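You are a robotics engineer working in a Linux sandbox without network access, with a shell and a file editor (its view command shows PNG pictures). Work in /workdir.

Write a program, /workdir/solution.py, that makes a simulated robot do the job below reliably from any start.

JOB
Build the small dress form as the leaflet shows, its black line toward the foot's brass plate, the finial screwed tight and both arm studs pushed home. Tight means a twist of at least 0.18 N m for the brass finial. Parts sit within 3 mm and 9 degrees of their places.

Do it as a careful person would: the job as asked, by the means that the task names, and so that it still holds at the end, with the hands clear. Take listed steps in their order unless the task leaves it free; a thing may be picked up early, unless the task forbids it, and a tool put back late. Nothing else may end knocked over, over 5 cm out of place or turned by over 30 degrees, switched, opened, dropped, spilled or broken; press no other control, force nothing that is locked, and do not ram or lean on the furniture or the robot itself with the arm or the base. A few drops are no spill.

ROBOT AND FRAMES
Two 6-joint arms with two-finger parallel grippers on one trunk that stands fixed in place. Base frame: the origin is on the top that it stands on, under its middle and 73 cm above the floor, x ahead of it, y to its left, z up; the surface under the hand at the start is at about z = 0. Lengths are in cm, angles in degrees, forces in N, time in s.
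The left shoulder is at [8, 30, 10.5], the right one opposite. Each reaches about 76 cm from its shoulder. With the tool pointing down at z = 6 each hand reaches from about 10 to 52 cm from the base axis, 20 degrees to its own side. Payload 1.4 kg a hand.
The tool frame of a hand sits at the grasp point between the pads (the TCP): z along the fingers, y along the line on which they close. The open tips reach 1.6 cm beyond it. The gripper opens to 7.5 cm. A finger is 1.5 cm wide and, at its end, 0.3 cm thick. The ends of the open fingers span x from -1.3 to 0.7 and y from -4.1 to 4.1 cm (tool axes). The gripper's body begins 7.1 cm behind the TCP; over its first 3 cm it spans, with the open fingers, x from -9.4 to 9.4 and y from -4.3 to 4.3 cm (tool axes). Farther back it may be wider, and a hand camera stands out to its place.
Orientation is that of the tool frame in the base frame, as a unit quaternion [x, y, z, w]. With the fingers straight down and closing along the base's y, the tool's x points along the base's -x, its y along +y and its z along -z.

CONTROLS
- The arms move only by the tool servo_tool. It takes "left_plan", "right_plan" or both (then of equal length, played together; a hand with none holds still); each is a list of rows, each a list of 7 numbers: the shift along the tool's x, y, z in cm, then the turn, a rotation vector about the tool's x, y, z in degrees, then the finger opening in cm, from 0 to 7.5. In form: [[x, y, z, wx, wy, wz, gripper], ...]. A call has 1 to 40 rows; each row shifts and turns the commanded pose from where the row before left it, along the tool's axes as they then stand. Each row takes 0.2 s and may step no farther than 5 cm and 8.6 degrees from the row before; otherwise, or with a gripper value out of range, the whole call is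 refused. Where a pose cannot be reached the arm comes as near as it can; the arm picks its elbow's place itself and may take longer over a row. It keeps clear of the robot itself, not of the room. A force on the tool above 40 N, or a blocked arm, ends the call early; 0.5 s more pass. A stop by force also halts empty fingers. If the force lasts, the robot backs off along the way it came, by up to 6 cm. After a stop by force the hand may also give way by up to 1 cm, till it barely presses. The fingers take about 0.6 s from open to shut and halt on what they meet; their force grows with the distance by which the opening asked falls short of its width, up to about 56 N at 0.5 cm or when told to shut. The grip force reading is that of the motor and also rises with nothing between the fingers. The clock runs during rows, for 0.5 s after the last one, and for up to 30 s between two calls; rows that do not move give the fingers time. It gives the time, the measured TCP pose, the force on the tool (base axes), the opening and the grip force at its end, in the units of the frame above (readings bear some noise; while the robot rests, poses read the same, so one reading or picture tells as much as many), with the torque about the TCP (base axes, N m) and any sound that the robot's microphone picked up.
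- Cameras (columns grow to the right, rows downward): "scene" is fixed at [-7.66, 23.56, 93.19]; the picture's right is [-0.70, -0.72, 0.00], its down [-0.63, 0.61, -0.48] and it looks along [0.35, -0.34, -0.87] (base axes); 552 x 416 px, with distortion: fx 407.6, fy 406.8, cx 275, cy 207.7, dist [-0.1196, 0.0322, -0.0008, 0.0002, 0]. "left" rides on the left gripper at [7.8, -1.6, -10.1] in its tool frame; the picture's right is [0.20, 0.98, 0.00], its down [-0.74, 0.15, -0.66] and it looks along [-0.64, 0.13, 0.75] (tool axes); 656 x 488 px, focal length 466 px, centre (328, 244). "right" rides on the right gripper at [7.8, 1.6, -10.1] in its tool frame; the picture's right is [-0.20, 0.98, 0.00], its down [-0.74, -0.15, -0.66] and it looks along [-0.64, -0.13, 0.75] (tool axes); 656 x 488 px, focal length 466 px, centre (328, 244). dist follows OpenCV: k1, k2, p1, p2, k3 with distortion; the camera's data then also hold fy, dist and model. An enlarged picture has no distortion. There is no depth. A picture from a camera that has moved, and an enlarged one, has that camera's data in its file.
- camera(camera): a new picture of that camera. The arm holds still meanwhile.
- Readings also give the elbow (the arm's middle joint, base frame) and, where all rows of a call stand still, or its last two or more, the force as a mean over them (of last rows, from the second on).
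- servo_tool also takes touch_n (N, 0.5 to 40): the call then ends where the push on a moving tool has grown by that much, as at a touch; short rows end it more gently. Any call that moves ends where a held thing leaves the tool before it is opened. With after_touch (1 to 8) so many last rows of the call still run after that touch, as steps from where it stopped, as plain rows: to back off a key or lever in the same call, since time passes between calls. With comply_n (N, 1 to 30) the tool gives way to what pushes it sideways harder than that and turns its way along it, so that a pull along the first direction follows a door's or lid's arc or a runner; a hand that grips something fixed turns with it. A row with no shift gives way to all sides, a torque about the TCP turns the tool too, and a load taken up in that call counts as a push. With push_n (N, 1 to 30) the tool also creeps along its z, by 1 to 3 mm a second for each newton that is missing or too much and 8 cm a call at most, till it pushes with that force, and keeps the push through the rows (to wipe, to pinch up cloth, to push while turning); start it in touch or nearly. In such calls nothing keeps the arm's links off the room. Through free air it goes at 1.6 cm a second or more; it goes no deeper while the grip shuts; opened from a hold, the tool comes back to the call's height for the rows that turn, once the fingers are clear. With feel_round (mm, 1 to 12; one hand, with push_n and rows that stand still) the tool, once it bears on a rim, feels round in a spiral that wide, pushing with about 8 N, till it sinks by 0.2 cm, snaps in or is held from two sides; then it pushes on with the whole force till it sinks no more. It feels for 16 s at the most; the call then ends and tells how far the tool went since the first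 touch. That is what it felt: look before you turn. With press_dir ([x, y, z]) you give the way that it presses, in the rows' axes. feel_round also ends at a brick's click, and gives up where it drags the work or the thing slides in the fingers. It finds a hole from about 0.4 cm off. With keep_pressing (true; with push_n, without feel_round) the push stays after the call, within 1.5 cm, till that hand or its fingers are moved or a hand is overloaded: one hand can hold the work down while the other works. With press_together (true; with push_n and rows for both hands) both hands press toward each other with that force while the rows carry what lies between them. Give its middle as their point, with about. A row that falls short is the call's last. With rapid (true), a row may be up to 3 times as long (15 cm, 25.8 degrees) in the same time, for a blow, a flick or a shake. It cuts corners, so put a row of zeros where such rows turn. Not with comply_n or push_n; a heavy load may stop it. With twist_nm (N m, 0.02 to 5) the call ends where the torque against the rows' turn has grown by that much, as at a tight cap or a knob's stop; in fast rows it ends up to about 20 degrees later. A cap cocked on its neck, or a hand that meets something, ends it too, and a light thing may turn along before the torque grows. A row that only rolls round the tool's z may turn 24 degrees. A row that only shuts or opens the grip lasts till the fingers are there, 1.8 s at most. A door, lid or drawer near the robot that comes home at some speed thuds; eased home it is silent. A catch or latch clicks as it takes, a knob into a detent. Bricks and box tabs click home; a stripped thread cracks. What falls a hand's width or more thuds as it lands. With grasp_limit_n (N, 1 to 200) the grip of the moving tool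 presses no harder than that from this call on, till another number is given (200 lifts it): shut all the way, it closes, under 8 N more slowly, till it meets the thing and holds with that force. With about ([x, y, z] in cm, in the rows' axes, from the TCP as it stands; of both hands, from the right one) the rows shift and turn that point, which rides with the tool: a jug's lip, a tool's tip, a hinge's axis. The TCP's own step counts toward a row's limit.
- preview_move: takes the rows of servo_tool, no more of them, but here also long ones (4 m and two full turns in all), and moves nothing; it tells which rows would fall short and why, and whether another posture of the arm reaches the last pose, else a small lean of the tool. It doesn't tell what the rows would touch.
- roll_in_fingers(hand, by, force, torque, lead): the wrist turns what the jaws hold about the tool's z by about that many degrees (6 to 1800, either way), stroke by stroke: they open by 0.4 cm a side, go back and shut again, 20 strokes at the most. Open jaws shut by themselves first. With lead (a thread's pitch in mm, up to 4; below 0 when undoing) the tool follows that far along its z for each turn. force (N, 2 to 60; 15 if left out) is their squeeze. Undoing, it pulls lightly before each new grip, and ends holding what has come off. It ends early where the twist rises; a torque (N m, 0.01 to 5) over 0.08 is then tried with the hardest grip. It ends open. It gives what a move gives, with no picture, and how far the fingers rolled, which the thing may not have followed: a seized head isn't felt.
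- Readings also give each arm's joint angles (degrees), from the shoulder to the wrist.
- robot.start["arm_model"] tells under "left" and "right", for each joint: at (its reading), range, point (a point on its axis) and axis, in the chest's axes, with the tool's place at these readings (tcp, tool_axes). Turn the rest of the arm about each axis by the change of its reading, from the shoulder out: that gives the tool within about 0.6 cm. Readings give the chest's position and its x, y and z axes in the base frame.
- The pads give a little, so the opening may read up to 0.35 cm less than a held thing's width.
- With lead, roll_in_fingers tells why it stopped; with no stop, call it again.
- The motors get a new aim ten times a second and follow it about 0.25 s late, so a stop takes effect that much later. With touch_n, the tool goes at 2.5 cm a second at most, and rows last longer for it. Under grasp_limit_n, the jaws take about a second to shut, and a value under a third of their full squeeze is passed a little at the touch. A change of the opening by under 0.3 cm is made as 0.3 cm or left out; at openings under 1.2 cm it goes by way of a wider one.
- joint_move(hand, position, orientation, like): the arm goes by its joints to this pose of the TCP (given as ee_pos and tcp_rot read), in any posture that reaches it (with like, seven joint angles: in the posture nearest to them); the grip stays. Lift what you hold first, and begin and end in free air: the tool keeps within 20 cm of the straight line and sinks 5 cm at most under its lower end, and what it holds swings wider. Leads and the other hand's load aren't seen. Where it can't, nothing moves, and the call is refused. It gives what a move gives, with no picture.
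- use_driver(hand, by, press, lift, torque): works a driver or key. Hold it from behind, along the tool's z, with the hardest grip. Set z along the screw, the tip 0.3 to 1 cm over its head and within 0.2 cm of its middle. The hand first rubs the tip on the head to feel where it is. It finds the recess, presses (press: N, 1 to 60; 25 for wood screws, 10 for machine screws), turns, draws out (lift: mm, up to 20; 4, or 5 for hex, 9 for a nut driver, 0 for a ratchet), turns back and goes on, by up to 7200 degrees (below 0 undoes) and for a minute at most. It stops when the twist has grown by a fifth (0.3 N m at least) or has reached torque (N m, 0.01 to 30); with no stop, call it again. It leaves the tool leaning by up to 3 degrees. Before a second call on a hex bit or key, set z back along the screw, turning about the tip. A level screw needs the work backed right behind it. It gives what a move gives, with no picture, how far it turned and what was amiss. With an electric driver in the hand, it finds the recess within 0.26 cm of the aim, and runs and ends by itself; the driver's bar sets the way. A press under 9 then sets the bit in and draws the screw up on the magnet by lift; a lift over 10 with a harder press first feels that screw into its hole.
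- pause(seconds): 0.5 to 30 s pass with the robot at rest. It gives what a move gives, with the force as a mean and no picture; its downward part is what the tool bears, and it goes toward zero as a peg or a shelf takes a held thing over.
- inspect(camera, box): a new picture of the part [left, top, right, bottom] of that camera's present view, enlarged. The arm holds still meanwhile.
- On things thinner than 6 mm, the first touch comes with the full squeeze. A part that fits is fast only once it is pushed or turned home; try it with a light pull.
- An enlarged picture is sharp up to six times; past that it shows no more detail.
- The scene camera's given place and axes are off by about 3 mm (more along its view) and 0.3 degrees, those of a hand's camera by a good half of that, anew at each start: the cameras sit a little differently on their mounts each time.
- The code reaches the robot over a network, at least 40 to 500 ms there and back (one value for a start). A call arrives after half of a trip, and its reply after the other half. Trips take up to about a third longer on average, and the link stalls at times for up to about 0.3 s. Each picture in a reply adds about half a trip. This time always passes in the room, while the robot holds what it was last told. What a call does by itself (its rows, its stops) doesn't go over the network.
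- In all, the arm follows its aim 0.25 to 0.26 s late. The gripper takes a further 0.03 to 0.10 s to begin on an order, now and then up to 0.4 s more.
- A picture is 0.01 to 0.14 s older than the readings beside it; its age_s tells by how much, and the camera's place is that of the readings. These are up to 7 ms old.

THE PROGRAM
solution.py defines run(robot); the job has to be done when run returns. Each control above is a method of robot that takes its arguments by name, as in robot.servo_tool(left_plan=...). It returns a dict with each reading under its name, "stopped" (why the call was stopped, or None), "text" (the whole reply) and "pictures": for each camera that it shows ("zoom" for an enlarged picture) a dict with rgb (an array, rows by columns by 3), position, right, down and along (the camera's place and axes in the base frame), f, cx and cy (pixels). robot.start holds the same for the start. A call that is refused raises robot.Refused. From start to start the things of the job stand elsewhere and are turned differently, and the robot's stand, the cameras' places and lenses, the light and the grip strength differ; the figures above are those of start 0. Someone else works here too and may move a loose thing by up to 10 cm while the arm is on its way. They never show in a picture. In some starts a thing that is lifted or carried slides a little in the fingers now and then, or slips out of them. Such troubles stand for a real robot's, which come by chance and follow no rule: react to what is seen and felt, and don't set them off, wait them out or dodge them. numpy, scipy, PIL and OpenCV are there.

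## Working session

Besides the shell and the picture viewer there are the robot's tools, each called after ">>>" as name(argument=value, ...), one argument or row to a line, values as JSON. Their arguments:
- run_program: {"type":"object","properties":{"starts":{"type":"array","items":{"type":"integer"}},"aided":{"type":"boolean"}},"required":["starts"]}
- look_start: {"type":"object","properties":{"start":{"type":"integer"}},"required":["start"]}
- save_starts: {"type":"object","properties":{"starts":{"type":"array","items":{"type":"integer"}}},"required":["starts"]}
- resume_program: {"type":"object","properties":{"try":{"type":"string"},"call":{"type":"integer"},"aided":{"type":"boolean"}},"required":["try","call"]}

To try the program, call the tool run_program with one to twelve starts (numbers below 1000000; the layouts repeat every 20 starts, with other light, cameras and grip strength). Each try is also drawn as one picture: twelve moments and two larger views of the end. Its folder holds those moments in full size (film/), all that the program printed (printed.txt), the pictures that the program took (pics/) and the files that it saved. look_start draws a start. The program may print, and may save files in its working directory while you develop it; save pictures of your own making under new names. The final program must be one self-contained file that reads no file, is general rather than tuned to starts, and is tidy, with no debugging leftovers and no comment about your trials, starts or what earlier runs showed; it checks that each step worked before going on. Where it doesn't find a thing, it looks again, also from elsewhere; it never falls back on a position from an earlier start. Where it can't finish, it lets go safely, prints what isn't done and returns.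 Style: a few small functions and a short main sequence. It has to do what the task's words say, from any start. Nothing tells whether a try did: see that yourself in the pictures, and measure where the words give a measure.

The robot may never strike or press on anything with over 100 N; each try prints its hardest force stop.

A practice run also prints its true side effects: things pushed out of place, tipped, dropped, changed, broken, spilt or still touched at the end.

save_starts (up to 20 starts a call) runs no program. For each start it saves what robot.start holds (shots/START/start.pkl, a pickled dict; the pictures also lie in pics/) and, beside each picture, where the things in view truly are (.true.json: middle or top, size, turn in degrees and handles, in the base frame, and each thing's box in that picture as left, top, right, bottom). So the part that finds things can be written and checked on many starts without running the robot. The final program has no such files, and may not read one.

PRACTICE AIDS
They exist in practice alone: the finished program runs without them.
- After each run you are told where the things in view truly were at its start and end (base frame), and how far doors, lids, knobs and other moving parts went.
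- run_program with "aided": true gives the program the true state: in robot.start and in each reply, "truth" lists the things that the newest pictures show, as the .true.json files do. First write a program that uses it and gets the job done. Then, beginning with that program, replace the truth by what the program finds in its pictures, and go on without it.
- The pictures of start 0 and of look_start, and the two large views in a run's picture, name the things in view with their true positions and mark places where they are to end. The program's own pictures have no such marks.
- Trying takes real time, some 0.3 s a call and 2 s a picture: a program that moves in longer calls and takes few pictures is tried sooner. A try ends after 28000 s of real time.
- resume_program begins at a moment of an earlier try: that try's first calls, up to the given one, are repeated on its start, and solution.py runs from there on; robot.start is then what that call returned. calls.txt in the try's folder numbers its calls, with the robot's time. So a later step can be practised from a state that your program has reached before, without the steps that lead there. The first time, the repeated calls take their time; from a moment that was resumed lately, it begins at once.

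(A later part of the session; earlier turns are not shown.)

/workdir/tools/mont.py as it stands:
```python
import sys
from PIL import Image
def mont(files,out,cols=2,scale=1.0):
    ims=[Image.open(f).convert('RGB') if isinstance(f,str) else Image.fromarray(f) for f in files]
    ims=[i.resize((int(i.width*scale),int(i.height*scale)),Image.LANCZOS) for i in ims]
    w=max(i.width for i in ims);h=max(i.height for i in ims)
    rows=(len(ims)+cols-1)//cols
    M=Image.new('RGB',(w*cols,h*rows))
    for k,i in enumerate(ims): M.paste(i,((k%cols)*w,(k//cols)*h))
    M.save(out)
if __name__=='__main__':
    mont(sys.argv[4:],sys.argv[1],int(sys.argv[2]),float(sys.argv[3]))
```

```bash
cd /workdir
grep -n "site\|^CK 1[4-9]\|TROUBLE" runs/065_start230/log.txt; sed -n '/^CK 15/,/^TROUBLE 3/p' runs/065_start230/log.txt | grep -v "^  tri\|^press" | cut -c1-230 | tail -42
```

```text
60:site 12.55 [30. 14.] 120.00
81:TROUBLE 1 171 266.80 the foot is not where it was < place_foot bring take close_on locate
85:site 11.07 [30. 14.] 120.00
625:CK 14 1776 2172.20
702:CK 15 2001 2432.30
816:TROUBLE 2 2319 2879.60 the left arm cannot reach along that line < fit_stud start_stud go course
820:TROUBLE 3 2334 2901.00 left arm: stopped in row 4 (left hand): the held thing left the tool; the commanded pose is now the measured one < recover put_aside set_down go play
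897:TROUBLE 4 2461 3261.10 cannot find the stud 2 < recover find_again
900:TROUBLE 5 2475 3304.20 the stud 2 is not where it was < stand_up look_over
970:TROUBLE 6 2611 3690.00 cannot find the stud 2 < recover find_again
swung stud 2 3 True 0.55 [0.54]
   settle 0.57 0.98
   settle 0.05 0.49
hole [ 0.17 -0.77 -0.07] ([(-3.84, 0.14, -0.4, 90), (6.65, 0.32, -0.3, 110)], [30.4, 14.1, 21.4], 2)
caught [-0.85  0.53] ([(-3.71, 0.11, -0.5, 92), (5.45, 0.75, 0.2, 95)], [30.9, 13.5, 21.4], 3)
   settle 0.12 0.23
   settle 0.08 0.20
hole [ 0.04 -0.98 -0.61] ([(-3.8, 0.16, -0.5, 92), (7.0, 0.46, -0.3, 108)], [30.9, 13.6, 21.4], 3)
caught [-0.99  0.75] ([(-3.75, 0.25, -0.5, 92), (5.49, 0.62, -0.2, 94)], [31.0, 13.6, 21.4], 3)
vantage right foot 5.72 [ 50.78  -3.67 127.97  11.19 -16.24 -97.24]
locate 262 foot 0.48 0.77 [0.39 0.04 0.18] [0.57 0.2  0.86]
vantage right foot 3.45 [ 71.55 -23.1  119.89  16.7    7.33 106.85]
swung stud 2 6 True 0.52 [0.5]
   settle 0.65 0.84
   settle 0.09 0.31
hole [ 0.07 -1.1  -0.7 ] ([(-3.75, 0.25, -0.5, 92), (7.01, 0.69, -0.4, 113), (7.1, 0.64, -0.4, 113)], [31.0, 13.6, 21.4], 3)
caught [-0.83  0.78] ([(-3.75, 0.25, -0.5, 92), (5.77, 0.92, -0.4, 99)], [31.0, 13.6, 21.4], 3)
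swung stud 2 -9 True 0.49 [0.32]
   settle 0.12 0.27
hole [ 0.13 -0.92 -0.67] ([(-3.75, 0.25, -0.5, 92), (7.33, 0.85, -0.4, 113)], [31.0, 13.6, 21.4], 3)
caught [-0.71  0.65] ([(-3.75, 0.25, -0.5, 92), (5.9, 0.96, -0.5, 99), (5.9, 0.96, -0.4, 99)], [31.0, 13.6, 21.4], 3)
vantage right foot 5.75 [ 34.56  45.27  54.85  79.4  -48.96 -15.68]
locate 271 foot 0.53 0.66 [-0.09  0.35  0.23] [ 0.01  0.28 -1.83]
vantage right foot 3.14 [72.78  6.87 64.16 66.7   8.36 64.5 ]
swung stud 2 -6 True 0.55 [0.46]
   settle 0.72 1.12
   settle 0.08 0.15
hole [ 0.09 -1.16 -0.68] ([(-3.75, 0.25, -0.5, 92), (7.04, 0.33, -0.3, 106)], [31.0, 13.6, 21.4], 3)
caught [-0.76  0.86] ([(-3.75, 0.18, -0.5, 92), (5.52, 0.58, -0.1, 93)], [31.0, 13.6, 21.4], 3)
   settle 0.12 0.41
   settle 0.10 0.31
hole [ 0.06 -1.1  -0.61] ([(-3.75, 0.18, -0.5, 92), (7.12, 0.4, -0.3, 106)], [31.0, 13.6, 21.4], 3)
caught [-0.95  0.74] ([(-3.76, 0.12, -0.5, 92), (5.55, 0.76, -0.2, 92)], [31.1, 13.6, 21.4], 3)
vantage right foot 5.34 [ 39.33  31.27  62.43  76.   -30.49 -93.05]
locate 282 foot 0.52 0.86 [0.15 0.21 0.18] [-0.04  0.6  -0.54]
vantage right foot 3.71 [ 65.   -20.08 116.7   18.5   -2.67  98.55]
swung stud 2 27 True 0.59 [0.52]
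TROUBLE 2 2319 2879.60 the left arm cannot reach along that line < fit_stud start_stud go course
swung stud 2 -6 False 0.62 [0.51]
hold 287 stud 2 0.62 0.84 1.84 [ 0.22 -0.33 -0.03] [-0.2  -0.02 -0.29]
   ! left 2900.10 ['heard: thud', 'stopped in row 4 (left hand): the held thing left the tool; the commanded pose is now the measured one']
TROUBLE 3 2334 2901.00 left arm: stopped in row 4 (left hand): the held thing left the tool; the commanded pose is now the measured one < recover put_aside set_down go play
```

```bash
cd /workdir; sed -n '/^CK 14/,/^TROUBLE 5/p' runs/065_start231/log.txt | grep -v "^  tri\|^press\|^  blob\|^seen" | cut -c1-230 | head -70; python3 tools/mont.py v/a.png 3 0.8 runs/065_start230/t2{scene,left,right}.png runs/065_start230/t3{scene,left,right}.png
```

```text
CK 14 1615 1970.40
locate 199 holder 0.71 0.94 [-0.05  0.01 -0.23] [ 0.59  0.98 -0.11]
   settle 0.53 0.99
   settle 0.12 0.28
locate 200 holder 0.68 0.98 [ 0.03 -0.06 -0.02] [0.6  0.89 0.02]
   settle 0.11 0.32
at [-0.06  0.09  0.01] [0.04 0.18 0.26] [ 0.54  0.26  0.46 -0.41  0.75  0.83]
shut stud 1 1.95
vantage left holder 4.60 [-37.15 -14.47 115.03  36.41  19.22 -57.1 ]
locate 201 holder 0.50 0.84 [-0.14 -0.58  0.09] [-1.16  1.1  -1.24]
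locate 202 holder 0.51 0.85 [-0.06  0.05  0.02] [-1.13  1.12 -0.47]
drawn stud 1 left 0.74 moved -0.07
locate 203 holder 0.52 0.84 [-0.12  0.03  0.1 ] [-1.03  1.28 -0.09]
drawn stud 1 left 2.75 moved -0.09
locate 204 holder 0.52 0.84 [ 0.04 -0.01 -0.03] [-1.04  1.25  0.03]
drawn stud 1 left 3.95 moved -0.09
hold 205 stud 1 0.87 0.62 1.95 [0.01 0.   0.03] [-0.16  0.01  0.17]
CK took stud 1 1655 2019.00
vantage left foot 3.46 [-70.45 -50.67 146.17  36.25  -1.   -50.07]
locate 206 foot 0.62 0.89 [ 0.17 -0.09 -0.09] [0.58 0.89 0.16]
vantage left foot 7.74 [-76.23 -39.56  98.77  62.4   -5.01 -93.64]
   settle 0.38 1.15
   settle 0.27 0.25
   settle 0.09 0.30
hole [-0.02  0.09  0.1 ] ([(6.02, 0.29, -0.1, 103)], [21.9, 0.2, 21.4], 0)
caught [-0.62 -0.59] ([(5.04, 0.26, -0.6, 111)], [21.7, 0.8, 21.4], 2)
caught [-0.4  -0.37] ([(5.04, 0.26, -0.5, 107)], [21.6, 0.8, 21.4], 2)
caught [-0.04 -0.  ] ([(4.93, 0.17, -0.4, 99)], [21.8, 0.8, 21.4], 2)
swung stud 1 21 True 0.58 [0.5]
miss [1.07 0.15]
caught [-0.22 -0.16] ([(5.03, 0.16, -0.4, 102)], [22.1, 0.9, 21.4], 2)
swung stud 1 9 True 0.61 [0.55]
miss [0.72 0.02]
vantage left foot 3.01 [-66.74 -51.32 162.07  11.54  -2.32 -70.81]
locate 221 foot 0.57 0.84 [ 0.74 -0.11  0.13] [0.08 0.49 2.96]
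   settle 0.89 1.30
   settle 0.09 0.32
   settle 0.24 0.69
   settle 0.08 0.20
   ! right 2191.10 ['heard: thud']
vantage right foot 2.94 [ 74.99 -40.39 107.12  60.43  21.72  90.6 ]
stands out 230 stud 1 0.35 [ 0.13 -0.64  0.  ] ([], [22.3, 0.2, 21.4], 0)
CK 15 1866 2242.80
locate 231 holder 0.60 0.91 [ 0.06  0.06 -0.05] [-0.64  0.9   0.19]
   settle 0.88 1.50
   settle 0.17 0.23
locate 232 holder 0.60 0.97 [ 0.01  0.   -0.05] [-0.74  0.74  0.17]
   settle 0.16 0.15
at [-0.1  -0.1   0.08] [ 0.06 -0.12 -0.05] [-0.59  0.92  0.15 -0.2  -0.52 -0.87]
shut stud 2 1.95
vantage right holder 4.52 [ 37.8  -31.52 136.51  24.36  -1.46  90.  ]
locate 233 holder 0.64 0.91 [-0.22  0.53 -0.15] [0.77 0.89 1.08]
locate 234 holder 0.64 0.92 [ 0.08 -0.01 -0.08] [ 0.64  0.8  -0.07]
drawn stud 2 right 0.95 moved 0.01
locate 235 holder 0.64 0.94 [ 0.03  0.02 -0.01] [ 0.46  0.84 -0.1 ]
drawn stud 2 right 2.62 moved 0.05
locate 236 holder 0.64 0.94 [ 0.04 -0.01 -0.03] [ 0.46  0.78 -0.01]
drawn stud 2 right 3.92 moved 0.05
hold 237 stud 2 0.85 0.70 1.95 [0.01 0.05 0.03] [-0.38  0.06 -0.07]
CK took stud 2 1904 2291.50
vantage right foot 2.77 [ 86.39 -27.39 133.42  41.88  26.43  62.65]
locate 238 foot 0.61 0.85 [0.55 0.14 0.14] [-0.    0.51  1.47]
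vantage right foot 5.77 [ 70.21 -27.53  86.92  71.29   1.71  86.26]
   settle 0.42 0.15
   settle 0.11 0.23
hole [-0.12 -0.98 -0.02] ([(-5.93, 0.34, -0.1, 104)], [22.3, 0.2, 21.4], 0)
caught [-0.14 -0.06] ([(-5.05, 0.09, -0.3, 95)], [22.7, -0.5, 21.4], 2)
swung stud 2 18 True 0.59 [0.46]
miss [ 0.98 -0.26]
caught [-0.16 -0.19] ([(-5.05, 0.09, -0.4, 98)], [22.4, -0.3, 21.4], 1)
```

View /workdir/v/a.png

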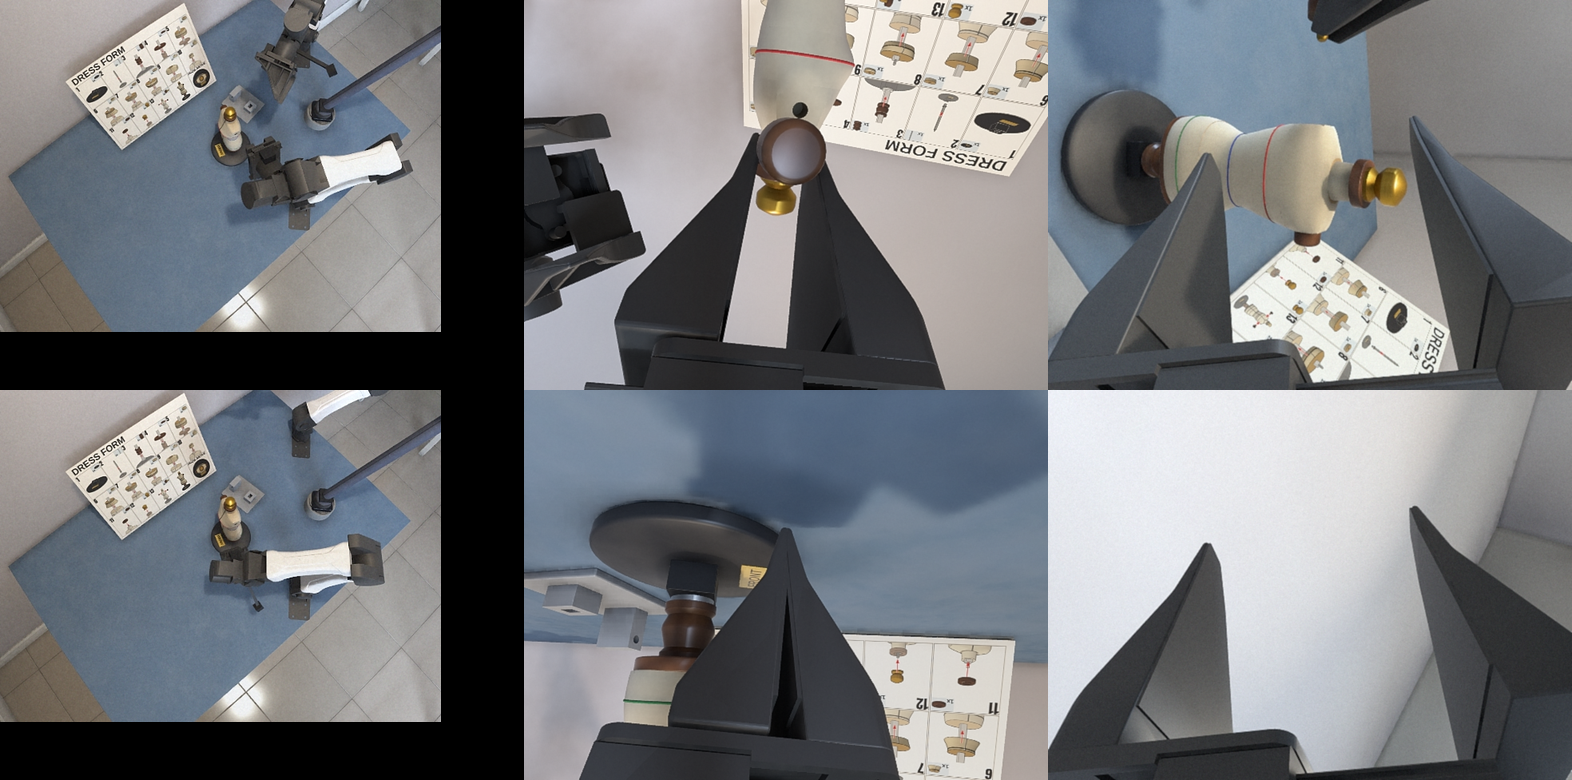

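```bash
cd /workdir && wc -l src/*.py && cat src/stud.py
```

```text
   378 src/arm.py
    95 src/calib.py
    97 src/dv.py
   111 src/e0.py
   210 src/find.py
   376 src/hand.py
   212 src/job.py
   130 src/kin.py
   293 src/main.py
   265 src/plan.py
   173 src/see.py
   160 src/shapes.py
   341 src/stud.py
   160 src/survey.py
    73 src/world.py
     0 src/x0.py
    20 src/x1.py
    24 src/x10.py
    12 src/x11.py
    13 src/x12.py
     6 src/x13.py
    12 src/x14.py
    12 src/x15.py
    12 src/x16.py
    14 src/x17.py
    14 src/x18.py
     5 src/x19.py
     9 src/x2.py
    15 src/x20.py
    23 src/x21.py
    26 src/x22.py
    33 src/x23.py
    10 src/x24.py
    10 src/x25.py
    19 src/x26.py
     6 src/x27.py
    15 src/x28.py
    16 src/x29.py
    37 src/x3.py
    19 src/x4.py
    14 src/x5.py
    27 src/x6.py
    31 src/x7.py
    33 src/x8.py
    16 src/x9.py
  3577 total


# ---------------------------------------------------------------- the finial

TIGHT = 0.31
BEARING = (0, 0, -6)


def orbit_of(arm, place):
    """Grasps of the finial all round its axis, as far as the arm gets in one clockwise sweep."""
    radial = np.degrees(np.arctan2(*(place[:3, 3] - BASE[arm.hand])[1::-1])) - heading_of(place)
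    grasps = np.array([grasp_of("finial", radial + by, 62, behind=-0.7, height=1.9) for by in range(70, -71, -5)])
    good = arm.fits(place @ grasps, spare=12, opening=5.5, skip=tuple(SEATS), alone=True)
    runs = np.split(np.arange(len(good)), np.flatnonzero(np.diff(good)) + 1)
    return grasps[max(runs, key=lambda run: good[run].sum())] if good.any() else grasps[:0]


def start_finial(cell):
    """Set the finial on the column's thread and give it the first turn."""
    arm, top = fetch(cell, "finial"), cell.places["foot"] @ up(26.8)

    def at(tip, height, by):
        return pose(tip[:3, 3], top[:3, :3]) @ pose([0, 0, height], rot(2, by)) @ inv(arm.hold)

    def sight():
        tip = line_up(arm, top)
        dev_log("finial on", (arm.tool @ arm.hold - tip)[:3, 3], quiet=True)  #dev
        return tip, (arm.tool @ arm.hold - tip)[:3, 3]

    turns = np.arange(50, -61, -5)
    turns = turns[arm.joints(at(top, 1.4, turns))[1] > 8]
    rest(arm.other)
    arm.travel(at(top, 2.5, 0))
    vantage([arm.other], *watching(arm, top, at(top, 0, [turns[0], 0, turns[-1]])))
    for attempt in range(12):
        arm.go((at(top, 1, turns[0]), 0, 5))
        tip, aside = sight()[0], 0.12 * (attempt > 1) * rot(2, 137 * attempt)[:, 0]
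        for _ in range(3):
            aim = pose(aside) @ tip
            arm.settle(at(aim, 1.2, turns[0]), at(aim, 0.3, turns[0]), 0.08)
            tip, miss = sight()
            if np.hypot(*(miss - aside)[:2]) < 0.1:
                break
        arm.go((at(aim, -0.3, turns[0]), 0, 4), (at(aim, -0.5, turns[0]), (0, 0, -2.5), 4))
        if sight()[1][2] < -0.15:
            arm.go(*[(at(aim, -0.5, by), (0, 0, -3.5), 2) for by in turns])
            if sight()[1][2] < -0.38:
                let_go(arm, 5.5, top @ up(-0.6))
                return arm.go((backed(arm.aim, 3), 0, 4))
        arm.go((up(1.5) @ arm.aim, 0, 4))
    raise Trouble("the finial does not take the thread")


def go_to_finial(cell):
    """Bring the better placed hand round the finial, to the end of its sweep; returns the arm and the sweep's grasps."""
    finial = cell.places["finial"]
    arm = max(cell.arms, key=lambda arm: len(orbit_of(arm, finial)))
    grasps = orbit_of(arm, finial)
    rest(arm.other)
    arm.jaws(5.5)
    arm.travel(up(2) @ finial @ backed(grasps[len(grasps) // 2], 2))
    arm.go(*[(finial @ grasp, 0, 1) for grasp in grasps[len(grasps) // 2:]])
    return arm, grasps


def sweep_back(arm, finial, grasps):
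    """Go back round the finial with open fingers; returns its place as seen from both ends of the sweep."""
    first = arm.look()
    arm.go(*[(finial @ grasp, 0, 1) for grasp in grasps[::-1]])
    moved = triangulate([first, arm.look()], {"finial": finial}, finial[:3, 3])
    return pose((moved @ finial)[:3, 3], finial[:3, :3])


def screw_in(cell, arm, axis, grasps):
    """One clockwise stroke, bearing down to keep the foot still; at each halt, the twist beyond the free thread's."""
    arm.settle(up(0.5) @ axis @ grasps[0], axis @ grasps[0], 0.3)
    arm.jaws(0)
    arm.go((arm.aim, BEARING, 3))
    at, gain = 0, 0
    while at < len(grasps) - 1:
        part = axis @ grasps[at + 1:at + (3 if gain > 0.1 else 7)]
        arm.go(*[(tool, BEARING, 1) for tool in part], (part[-1], BEARING, 3))
        at, twist = at + len(part), arm.reply[arm.hand + "_moment"][2]
        gain = twist - np.median([free for near, free in cell.twists[:36] if abs(near - at) < 5] or 0.1)
        cell.twists.append((at, twist))
        yield gain


def watch_foot(arms, keep_off=()):
    """Take a hand to where its camera sees the foot's brass plate."""
    foot = arms[0].places["foot"]
    return vantage(arms, "foot", apply(foot, [0, -2, 2])[0], lambda sights: 2 - 2 * sights @ foot[:3, 1], keep_off)


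def follow_foot(cell, watcher):
    """Take note of how the foot has turned or slid; returns its heading."""
    before = cell.places["foot"]
    if watcher:
        locate(watcher, "foot")
    after = cell.places["foot"]
    middle = (after if gap(before, after)[0] > 1 else before)[:3, 3]
    put(cell.places, company(cell.places, "foot"), upright(middle, heading_of(after)))
    return heading_of(after)


def tighten_finial(cell):
    """Screw the finial down until the twist is well above what is asked, or so high that the whole foot turns."""
    arm, grasps = go_to_finial(cell)
    axis = cell.places["finial"]
    foot_heading = partial(follow_foot, cell, watch_foot([arm.other], axis @ grasps[::3]))
    heading, gains, tight = foot_heading(), [0, 0], False
    for _ in range(700 // len(grasps)):
        axis = sweep_back(arm, axis, grasps)
        n = len(gains)  #dev
        for gain in screw_in(cell, arm, axis, grasps):
            gains.append(gain)
            steady = np.mean(gains[-3:])
            tight = steady > TIGHT or gain > TIGHT + 0.09 or steady > 0.15 and wrap(foot_heading() - heading) < -5
            if tight:
                break
        dev_log("stroke", axis[:3, 3], np.array(gains[n:]), cell.twists[-1][1], arm.width, truly(cell, "foot") if RAW and (tight or gain > 0.1) else "", quiet=True)  #dev
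        arm.go((nudge(arm.aim, axis[:3, 3], np.array([0, 0, 0, 0, 0, 4.0 * tight])), 0, 3))
        arm.jaws(5.5)
        if tight:
            foot_heading()
            cell.places["finial"] = cell.places["foot"] @ up(SEATS["finial"])
            return arm.go((backed(arm.aim, 3), 0, 4))
    raise Trouble("the finial does not come tight")


# ---------------------------------------------------------------- the arm studs

STUD_LEAN = 12
SPINS = np.arange(-60, 61, 10)
# Ways to work a stud in: down, aside and lean.
WIGGLE = [(0, 0, (0, -6)), (0, 0, (5, -2)), (0, 0, (-5, -2)), (-0.4, 0, (0, -2)), (0, 0.5, (0, -2)),
          (0, -0.5, (0, -2)), (0, 0, (0, -2))]
PRESSERS = np.array([pose([0, 0, PIN + 0.25 + abs(slant) / 100], rot(2, roll) @ rot(1, 180 - slant)) @ pose([-0.1, 0, -1.55])
                     for roll in range(0, 360, 6) for slant in range(-24, 25, 4)])


def stud_holes(cell):
    """Each stud's hole; the first is on the left arm's side."""
    return dict(zip(STUDS[::-1], sorted(cell.places["shoulder"] @ STUD_HOLES, key=lambda hole: -hole[1, 3])))


def spin_costs(arm, hole, grasp):
    """How awkward it is to start a stud with a grasp, for each turn of the hand about the hole's axis."""
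    leaning = hole @ pose([(0, 0, -1.6), (0, 0, -1), (0, 0, 3), (-2.5, 0, 3)], rot(1, [-6, STUD_LEAN, 0, 0]))
    tools = leaning @ (spun(SPINS) @ grasp)[:, None]
    return 2 * strain(arm, tools, 3.5, ("shoulder", "bust", "neck", *STUDS)) + np.abs(SPINS) / 200


def starting_grips(cell, hole):
    return [grip for arm in cell.arms for tilt in (56, 45, 32)
            for grip in stud_grips(arm, 0, tilt, spin_costs(arm, hole, stud_grasp(0, tilt)).min())]


def bare_hole(views, hole, least=0.8):
    """Where the views that face a stud hole show it; None if they show no hole."""
    views = [view for view in views if unit(view.eye - hole[:3, 3]) @ hole[:3, 2] > 0.4]
    with suppress(Lost):
        return pose((triangulate(views, {"hole": hole}, hole[:3, 3], least, (*SEATS, *STUDS)) @ hole)[:3, 3], hole[:3, :3])


def sight_hole(arm, hole):
    """Look past the stud in the hand at its hole."""
    tool = hole @ up(2.5) @ inv(arm.hold)
    arm.go((pose(2.5 * (tool @ arm.mount)[:3, 1]) @ tool, 0, 6))
    views = both_views(arm, side_on=True)
    with suppress(Lost):
        hole = pose((triangulate(views, stack(arm.places), hole[:3, 3]) @ hole)[:3, 3], hole[:3, :3])
    seen = bare_hole(views[:1], hole, 0.68)
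    return hole if seen is None else seen


def stud_leg(arm, mouth, height, down=0.0, side=0.0, lean=(0, -2), push=0.0, rows=4):
    return mouth @ pose([down, side, height], turn([*lean, 0])) @ inv(arm.hold), -push * mouth[:3, 2], rows


def holds_hand(arm, mouth):
    """Wiggle a stud into the hole under its tip. If it is in, it keeps the hand from going up or down: returns that height."""
    leg, heights = partial(stud_leg, arm, mouth), []
    arm.go(*[leg(-1.8, *way, 3) for way in WIGGLE])
    for down in (1, -1):
        arm.go(leg(-1.3, down, push=1.5, rows=7))
        heights.append((arm.tool @ arm.hold - mouth)[2, 3])
    arm.go(leg(-1.3, push=1.5))
    dev_log("caught", np.array(heights), true_studs(arm), quiet=True)  #dev
    if np.ptp(heights) < 0.22 and -1.2 < np.mean(heights) < 0.45:
        return np.mean(heights)


def work_in(arm, mouth, hole):
    """Work a stud in and make good how it has swung in the fingers; returns whether it is in.

    A stud that is in is not drawn back for another try, as it would drag the form along."""
    leg, height = partial(stud_leg, arm, mouth), None
    with suppress(OutOfReach, Lost):
        for tolerance in (0.5, 0.65, 0.8, 0.8):
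            height = holds_hand(arm, mouth)
            if height is None:
                return False
            if height < -0.2:
                holds = swing(np.arange(-20, 21)) @ arm.hold
                arm.hold = holds[np.abs((arm.tool @ (holds - arm.hold))[:, 2, 3] + height).argmin()]
                continue
            miss = (inv(line_up(arm, hole)) @ arm.tool @ arm.hold)[:2, 3]
            dev_log("miss", miss, quiet=True)  #dev
            if np.hypot(*miss) < tolerance:
                break
        arm.go(*[leg(-1.8, *way, 3) for way in WIGGLE], leg(-1.3, -0.1, push=0.5))
    return height is not None


def start_stud(cell, name):
    """Get a stud far enough into its hole to stay: lean it, slide it down over the hole and work it in."""
    arm, leaning = fetch(cell, name, starting_grips(cell, stud_holes(cell)[name])), (0, STUD_LEAN)
    for asides in ((0, 0), (0, 0.2), (-0.2, 0), (0.4, -0.4)):
        follow_foot(cell, watch_foot([arm.other], [arm.tool]))
        hole = stud_holes(cell)[name]
        costs, leg = spin_costs(arm, hole, inv(arm.hold)), partial(stud_leg, arm, hole)
        if costs.min() == np.inf:
            raise Trouble(f"{name} is held the wrong way for its hole")
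        arm.hold = arm.hold @ spun(-SPINS[costs.argmin()])
        rest(arm.other)
        arm.travel(leg(3, -2)[0])
        vantage([arm.other], *watching(arm, hole, [leg(3, -2)[0], leg(-1.8)[0], leg(1, lean=leaning)[0]]))
        for aside in asides:
            hold, mouth = arm.hold, sight_hole(arm, hole) @ pose([0, aside, 0])
            if gap(hold, arm.hold)[1] > 10:
                break
            arm.settle(*[stud_leg(arm, mouth, height, -0.5, 0, leaning)[0] for height in (1.5, 0.6)])
            dev_log("hole", (inv(hole) @ mouth)[:3, 3], true_studs(cell), quiet=True)  #dev
            mouth = mouth @ up(-(inv(hole) @ mouth)[2, 3])
            leg = partial(stud_leg, arm, mouth)
            arm.go(leg(-1, -0.5, 0, leaning, 1, 7), leg(-1.1, 0.8, 0, leaning, 1.5, 9),
                   leg(-1.3, 0.4, 0, (3, 6), 1.5), leg(-1.5, 0.1, 0, (-3, 0), 2))
            if work_in(arm, mouth, hole):
                arm.go((arm.tool, 0, 3))
                let_go(arm, 3.5, hole @ up(-0.4))
                return arm.go((pose(3.5 * hole[:3, 2]) @ arm.aim, 0, 6))
            arm.go(leg(2, rows=6))
        arm.go((pose(3 * hole[:3, 2]) @ arm.aim, 0, 4))
    raise Trouble(f"{name} does not go into its hole")


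def best_presser(arm, hole):
    """The grip in line with a hole under which the arm's joints bend least when it presses."""
    tools = hole @ up(np.array([-2.6, 3.6])) @ PRESSERS[:, None]
    q, reach = arm.joints(tools)
    good = np.flatnonzero(reach.min(1) > 6)
    moved = forward(arm.hand, q[good, :1] + 0.01 * np.eye(7, 6, -1)) @ [0, 0, 1.6, 1]
    levers = (moved[:, 1:] - moved[:, :1]) @ hole[:, 2] / np.radians(0.01)
    costs = (levers**2 / arm.GAINS).sum(1) / 10 + (1 - reach[good].min(1) / 15).clip(0)
    for k in np.argsort(costs)[:10]:
        if strain(arm, tools[good[k], None], 3.6, ("shoulder", "bust", *STUDS))[0] < np.inf:
            return Grip(arm, PRESSERS[good[k]], 3.6, costs[k])
    return Grip(arm, None, 0, np.inf)


def sight_stud(arm, name, stud, hole):
    """Where a stud sits in its hole, or with no name where one would sit if it were sunk flush."""
    view, face = arm.look(), stud @ up(PIN + 0.25)
    bare = bare_hole([view], hole if name else face)
    if bare is None and name:
        moved = triangulate([view], {name: stud}, face[:3, 3], 0, SEATS)
        return pose((moved @ face - face)[:3, 3]) @ stud
    if name:
        arm.places[name] = settled(name, hole @ up(4))
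        raise Lost(name)
    return stud if bare is None else bare @ up(-PIN - 0.25)


def face_hole(arm, hole, name):
    """Bring a hand before the stud in a hole, or shut before the bare hole; returns its poses at the touch and at the end."""
    home, grip = hole @ up(-PIN if name else -PIN - 0.25), best_presser(arm, hole)
    if grip.grasp is None:
        raise OutOfReach(f"the {arm.hand} hand cannot press on the form's side")
    stud = arm.places.get(name, home)
    arm.jaws(grip.opening if name else 0)
    arm.travel(hole @ up(3.6) @ grip.grasp)
    for distance in (3, 2):
        arm.go((stud @ up(distance) @ grip.grasp, 0, 4))
        stud = sight_stud(arm, name, stud, hole)
    arm.settle(stud @ up(1.7) @ grip.grasp, stud @ up(0 if name else 0.6) @ grip.grasp)
    return stud @ grip.grasp, stud @ up((inv(stud) @ home)[2, 3]) @ grip.grasp


def press_studs(cell, force):
    """Squeeze the form between both hands, which pushes the studs in it home."""
    holes = list(stud_holes(cell).values())
    names = [name if name in company(cell.places, "foot") else None for name in stud_holes(cell)]
    rest(cell.right)
    hands = [(arm, hole[:3, 2], *face_hole(arm, hole, name)) for arm, hole, name in zip(cell.arms, holes, names)]
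    for arm in cell.arms:
        arm.jaws(0)
    for step, share in enumerate((*np.linspace(0, 1, 11), *np.linspace(0.87, 0, 8))):
        for arm, outward, touch, home in hands[::(-1)**step]:
            arm.go((between(touch, home, [min(step / 6, 1)])[0], -force * share * outward, 3))
        dev_log("press", share, [((arm.tool - home)[:3, 3] @ holes[0][:3, :3], round(arm.reply[arm.hand + "_contact_force"] @ outward)) for arm, outward, touch, home in hands], quiet=True)  #dev
    for arm, name in zip(cell.arms, names):
        if name:
            arm.jaws(3.6)
    for arm, outward, _, home in hands:
        arm.go((pose(5 * outward) @ home, 0, 6))


def crown(places):
    """The dark and the brass part on top of the form."""
    return {name: places[name] for name in ("neck plate", "finial")}


def stands_out(cell, name):
    """How far a stud is from home, as seen from the form's front or back."""
    home = stud_holes(cell)[name] @ up(-PIN)
    arm = vantage(cell.arms, "foot", home[:3, 3] + [0, 0, 2], lambda sights: 9 * np.abs(sights @ home[:3, 2] + 0.1))
    if not arm:
        raise Trouble(f"no place to look at {name} from")
    view = arm.look()
    tie(view, crown(cell.places))
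    spread = (*(0.08 + 0.8 * np.abs(home[:3, 2])), 2, 2, 2)
    found = fit([view], MESHES[name], [home @ up(0.4)], 1.2, spread, (name,))
    dev_fit(view, name, found)  #dev
    dev_log("stands out", NF[0], name, found.score, (inv(home) @ found.pose)[:3, 3], true_studs(cell), quiet=True)  #dev
    if found.score < 0.35:
        raise Trouble(f"cannot see how far {name} is in")
    return (inv(home) @ found.pose)[2, 3]


def fit_stud(cell, name):
    if name not in company(cell.places, "foot"):
        start_stud(cell, name)
    for force, near in ((29, 0.16), (34, 0.2), (37, 0.28)):
        follow_foot(cell, watch_foot(cell.arms))
        press_studs(cell, force)
        left = stands_out(cell, name)
        cell.places[name] = stud_holes(cell)[name] @ up(np.clip(left, 0, 1.2) - PIN)
        if left < near:
            return
    raise Trouble(f"{name} does not go home")
```

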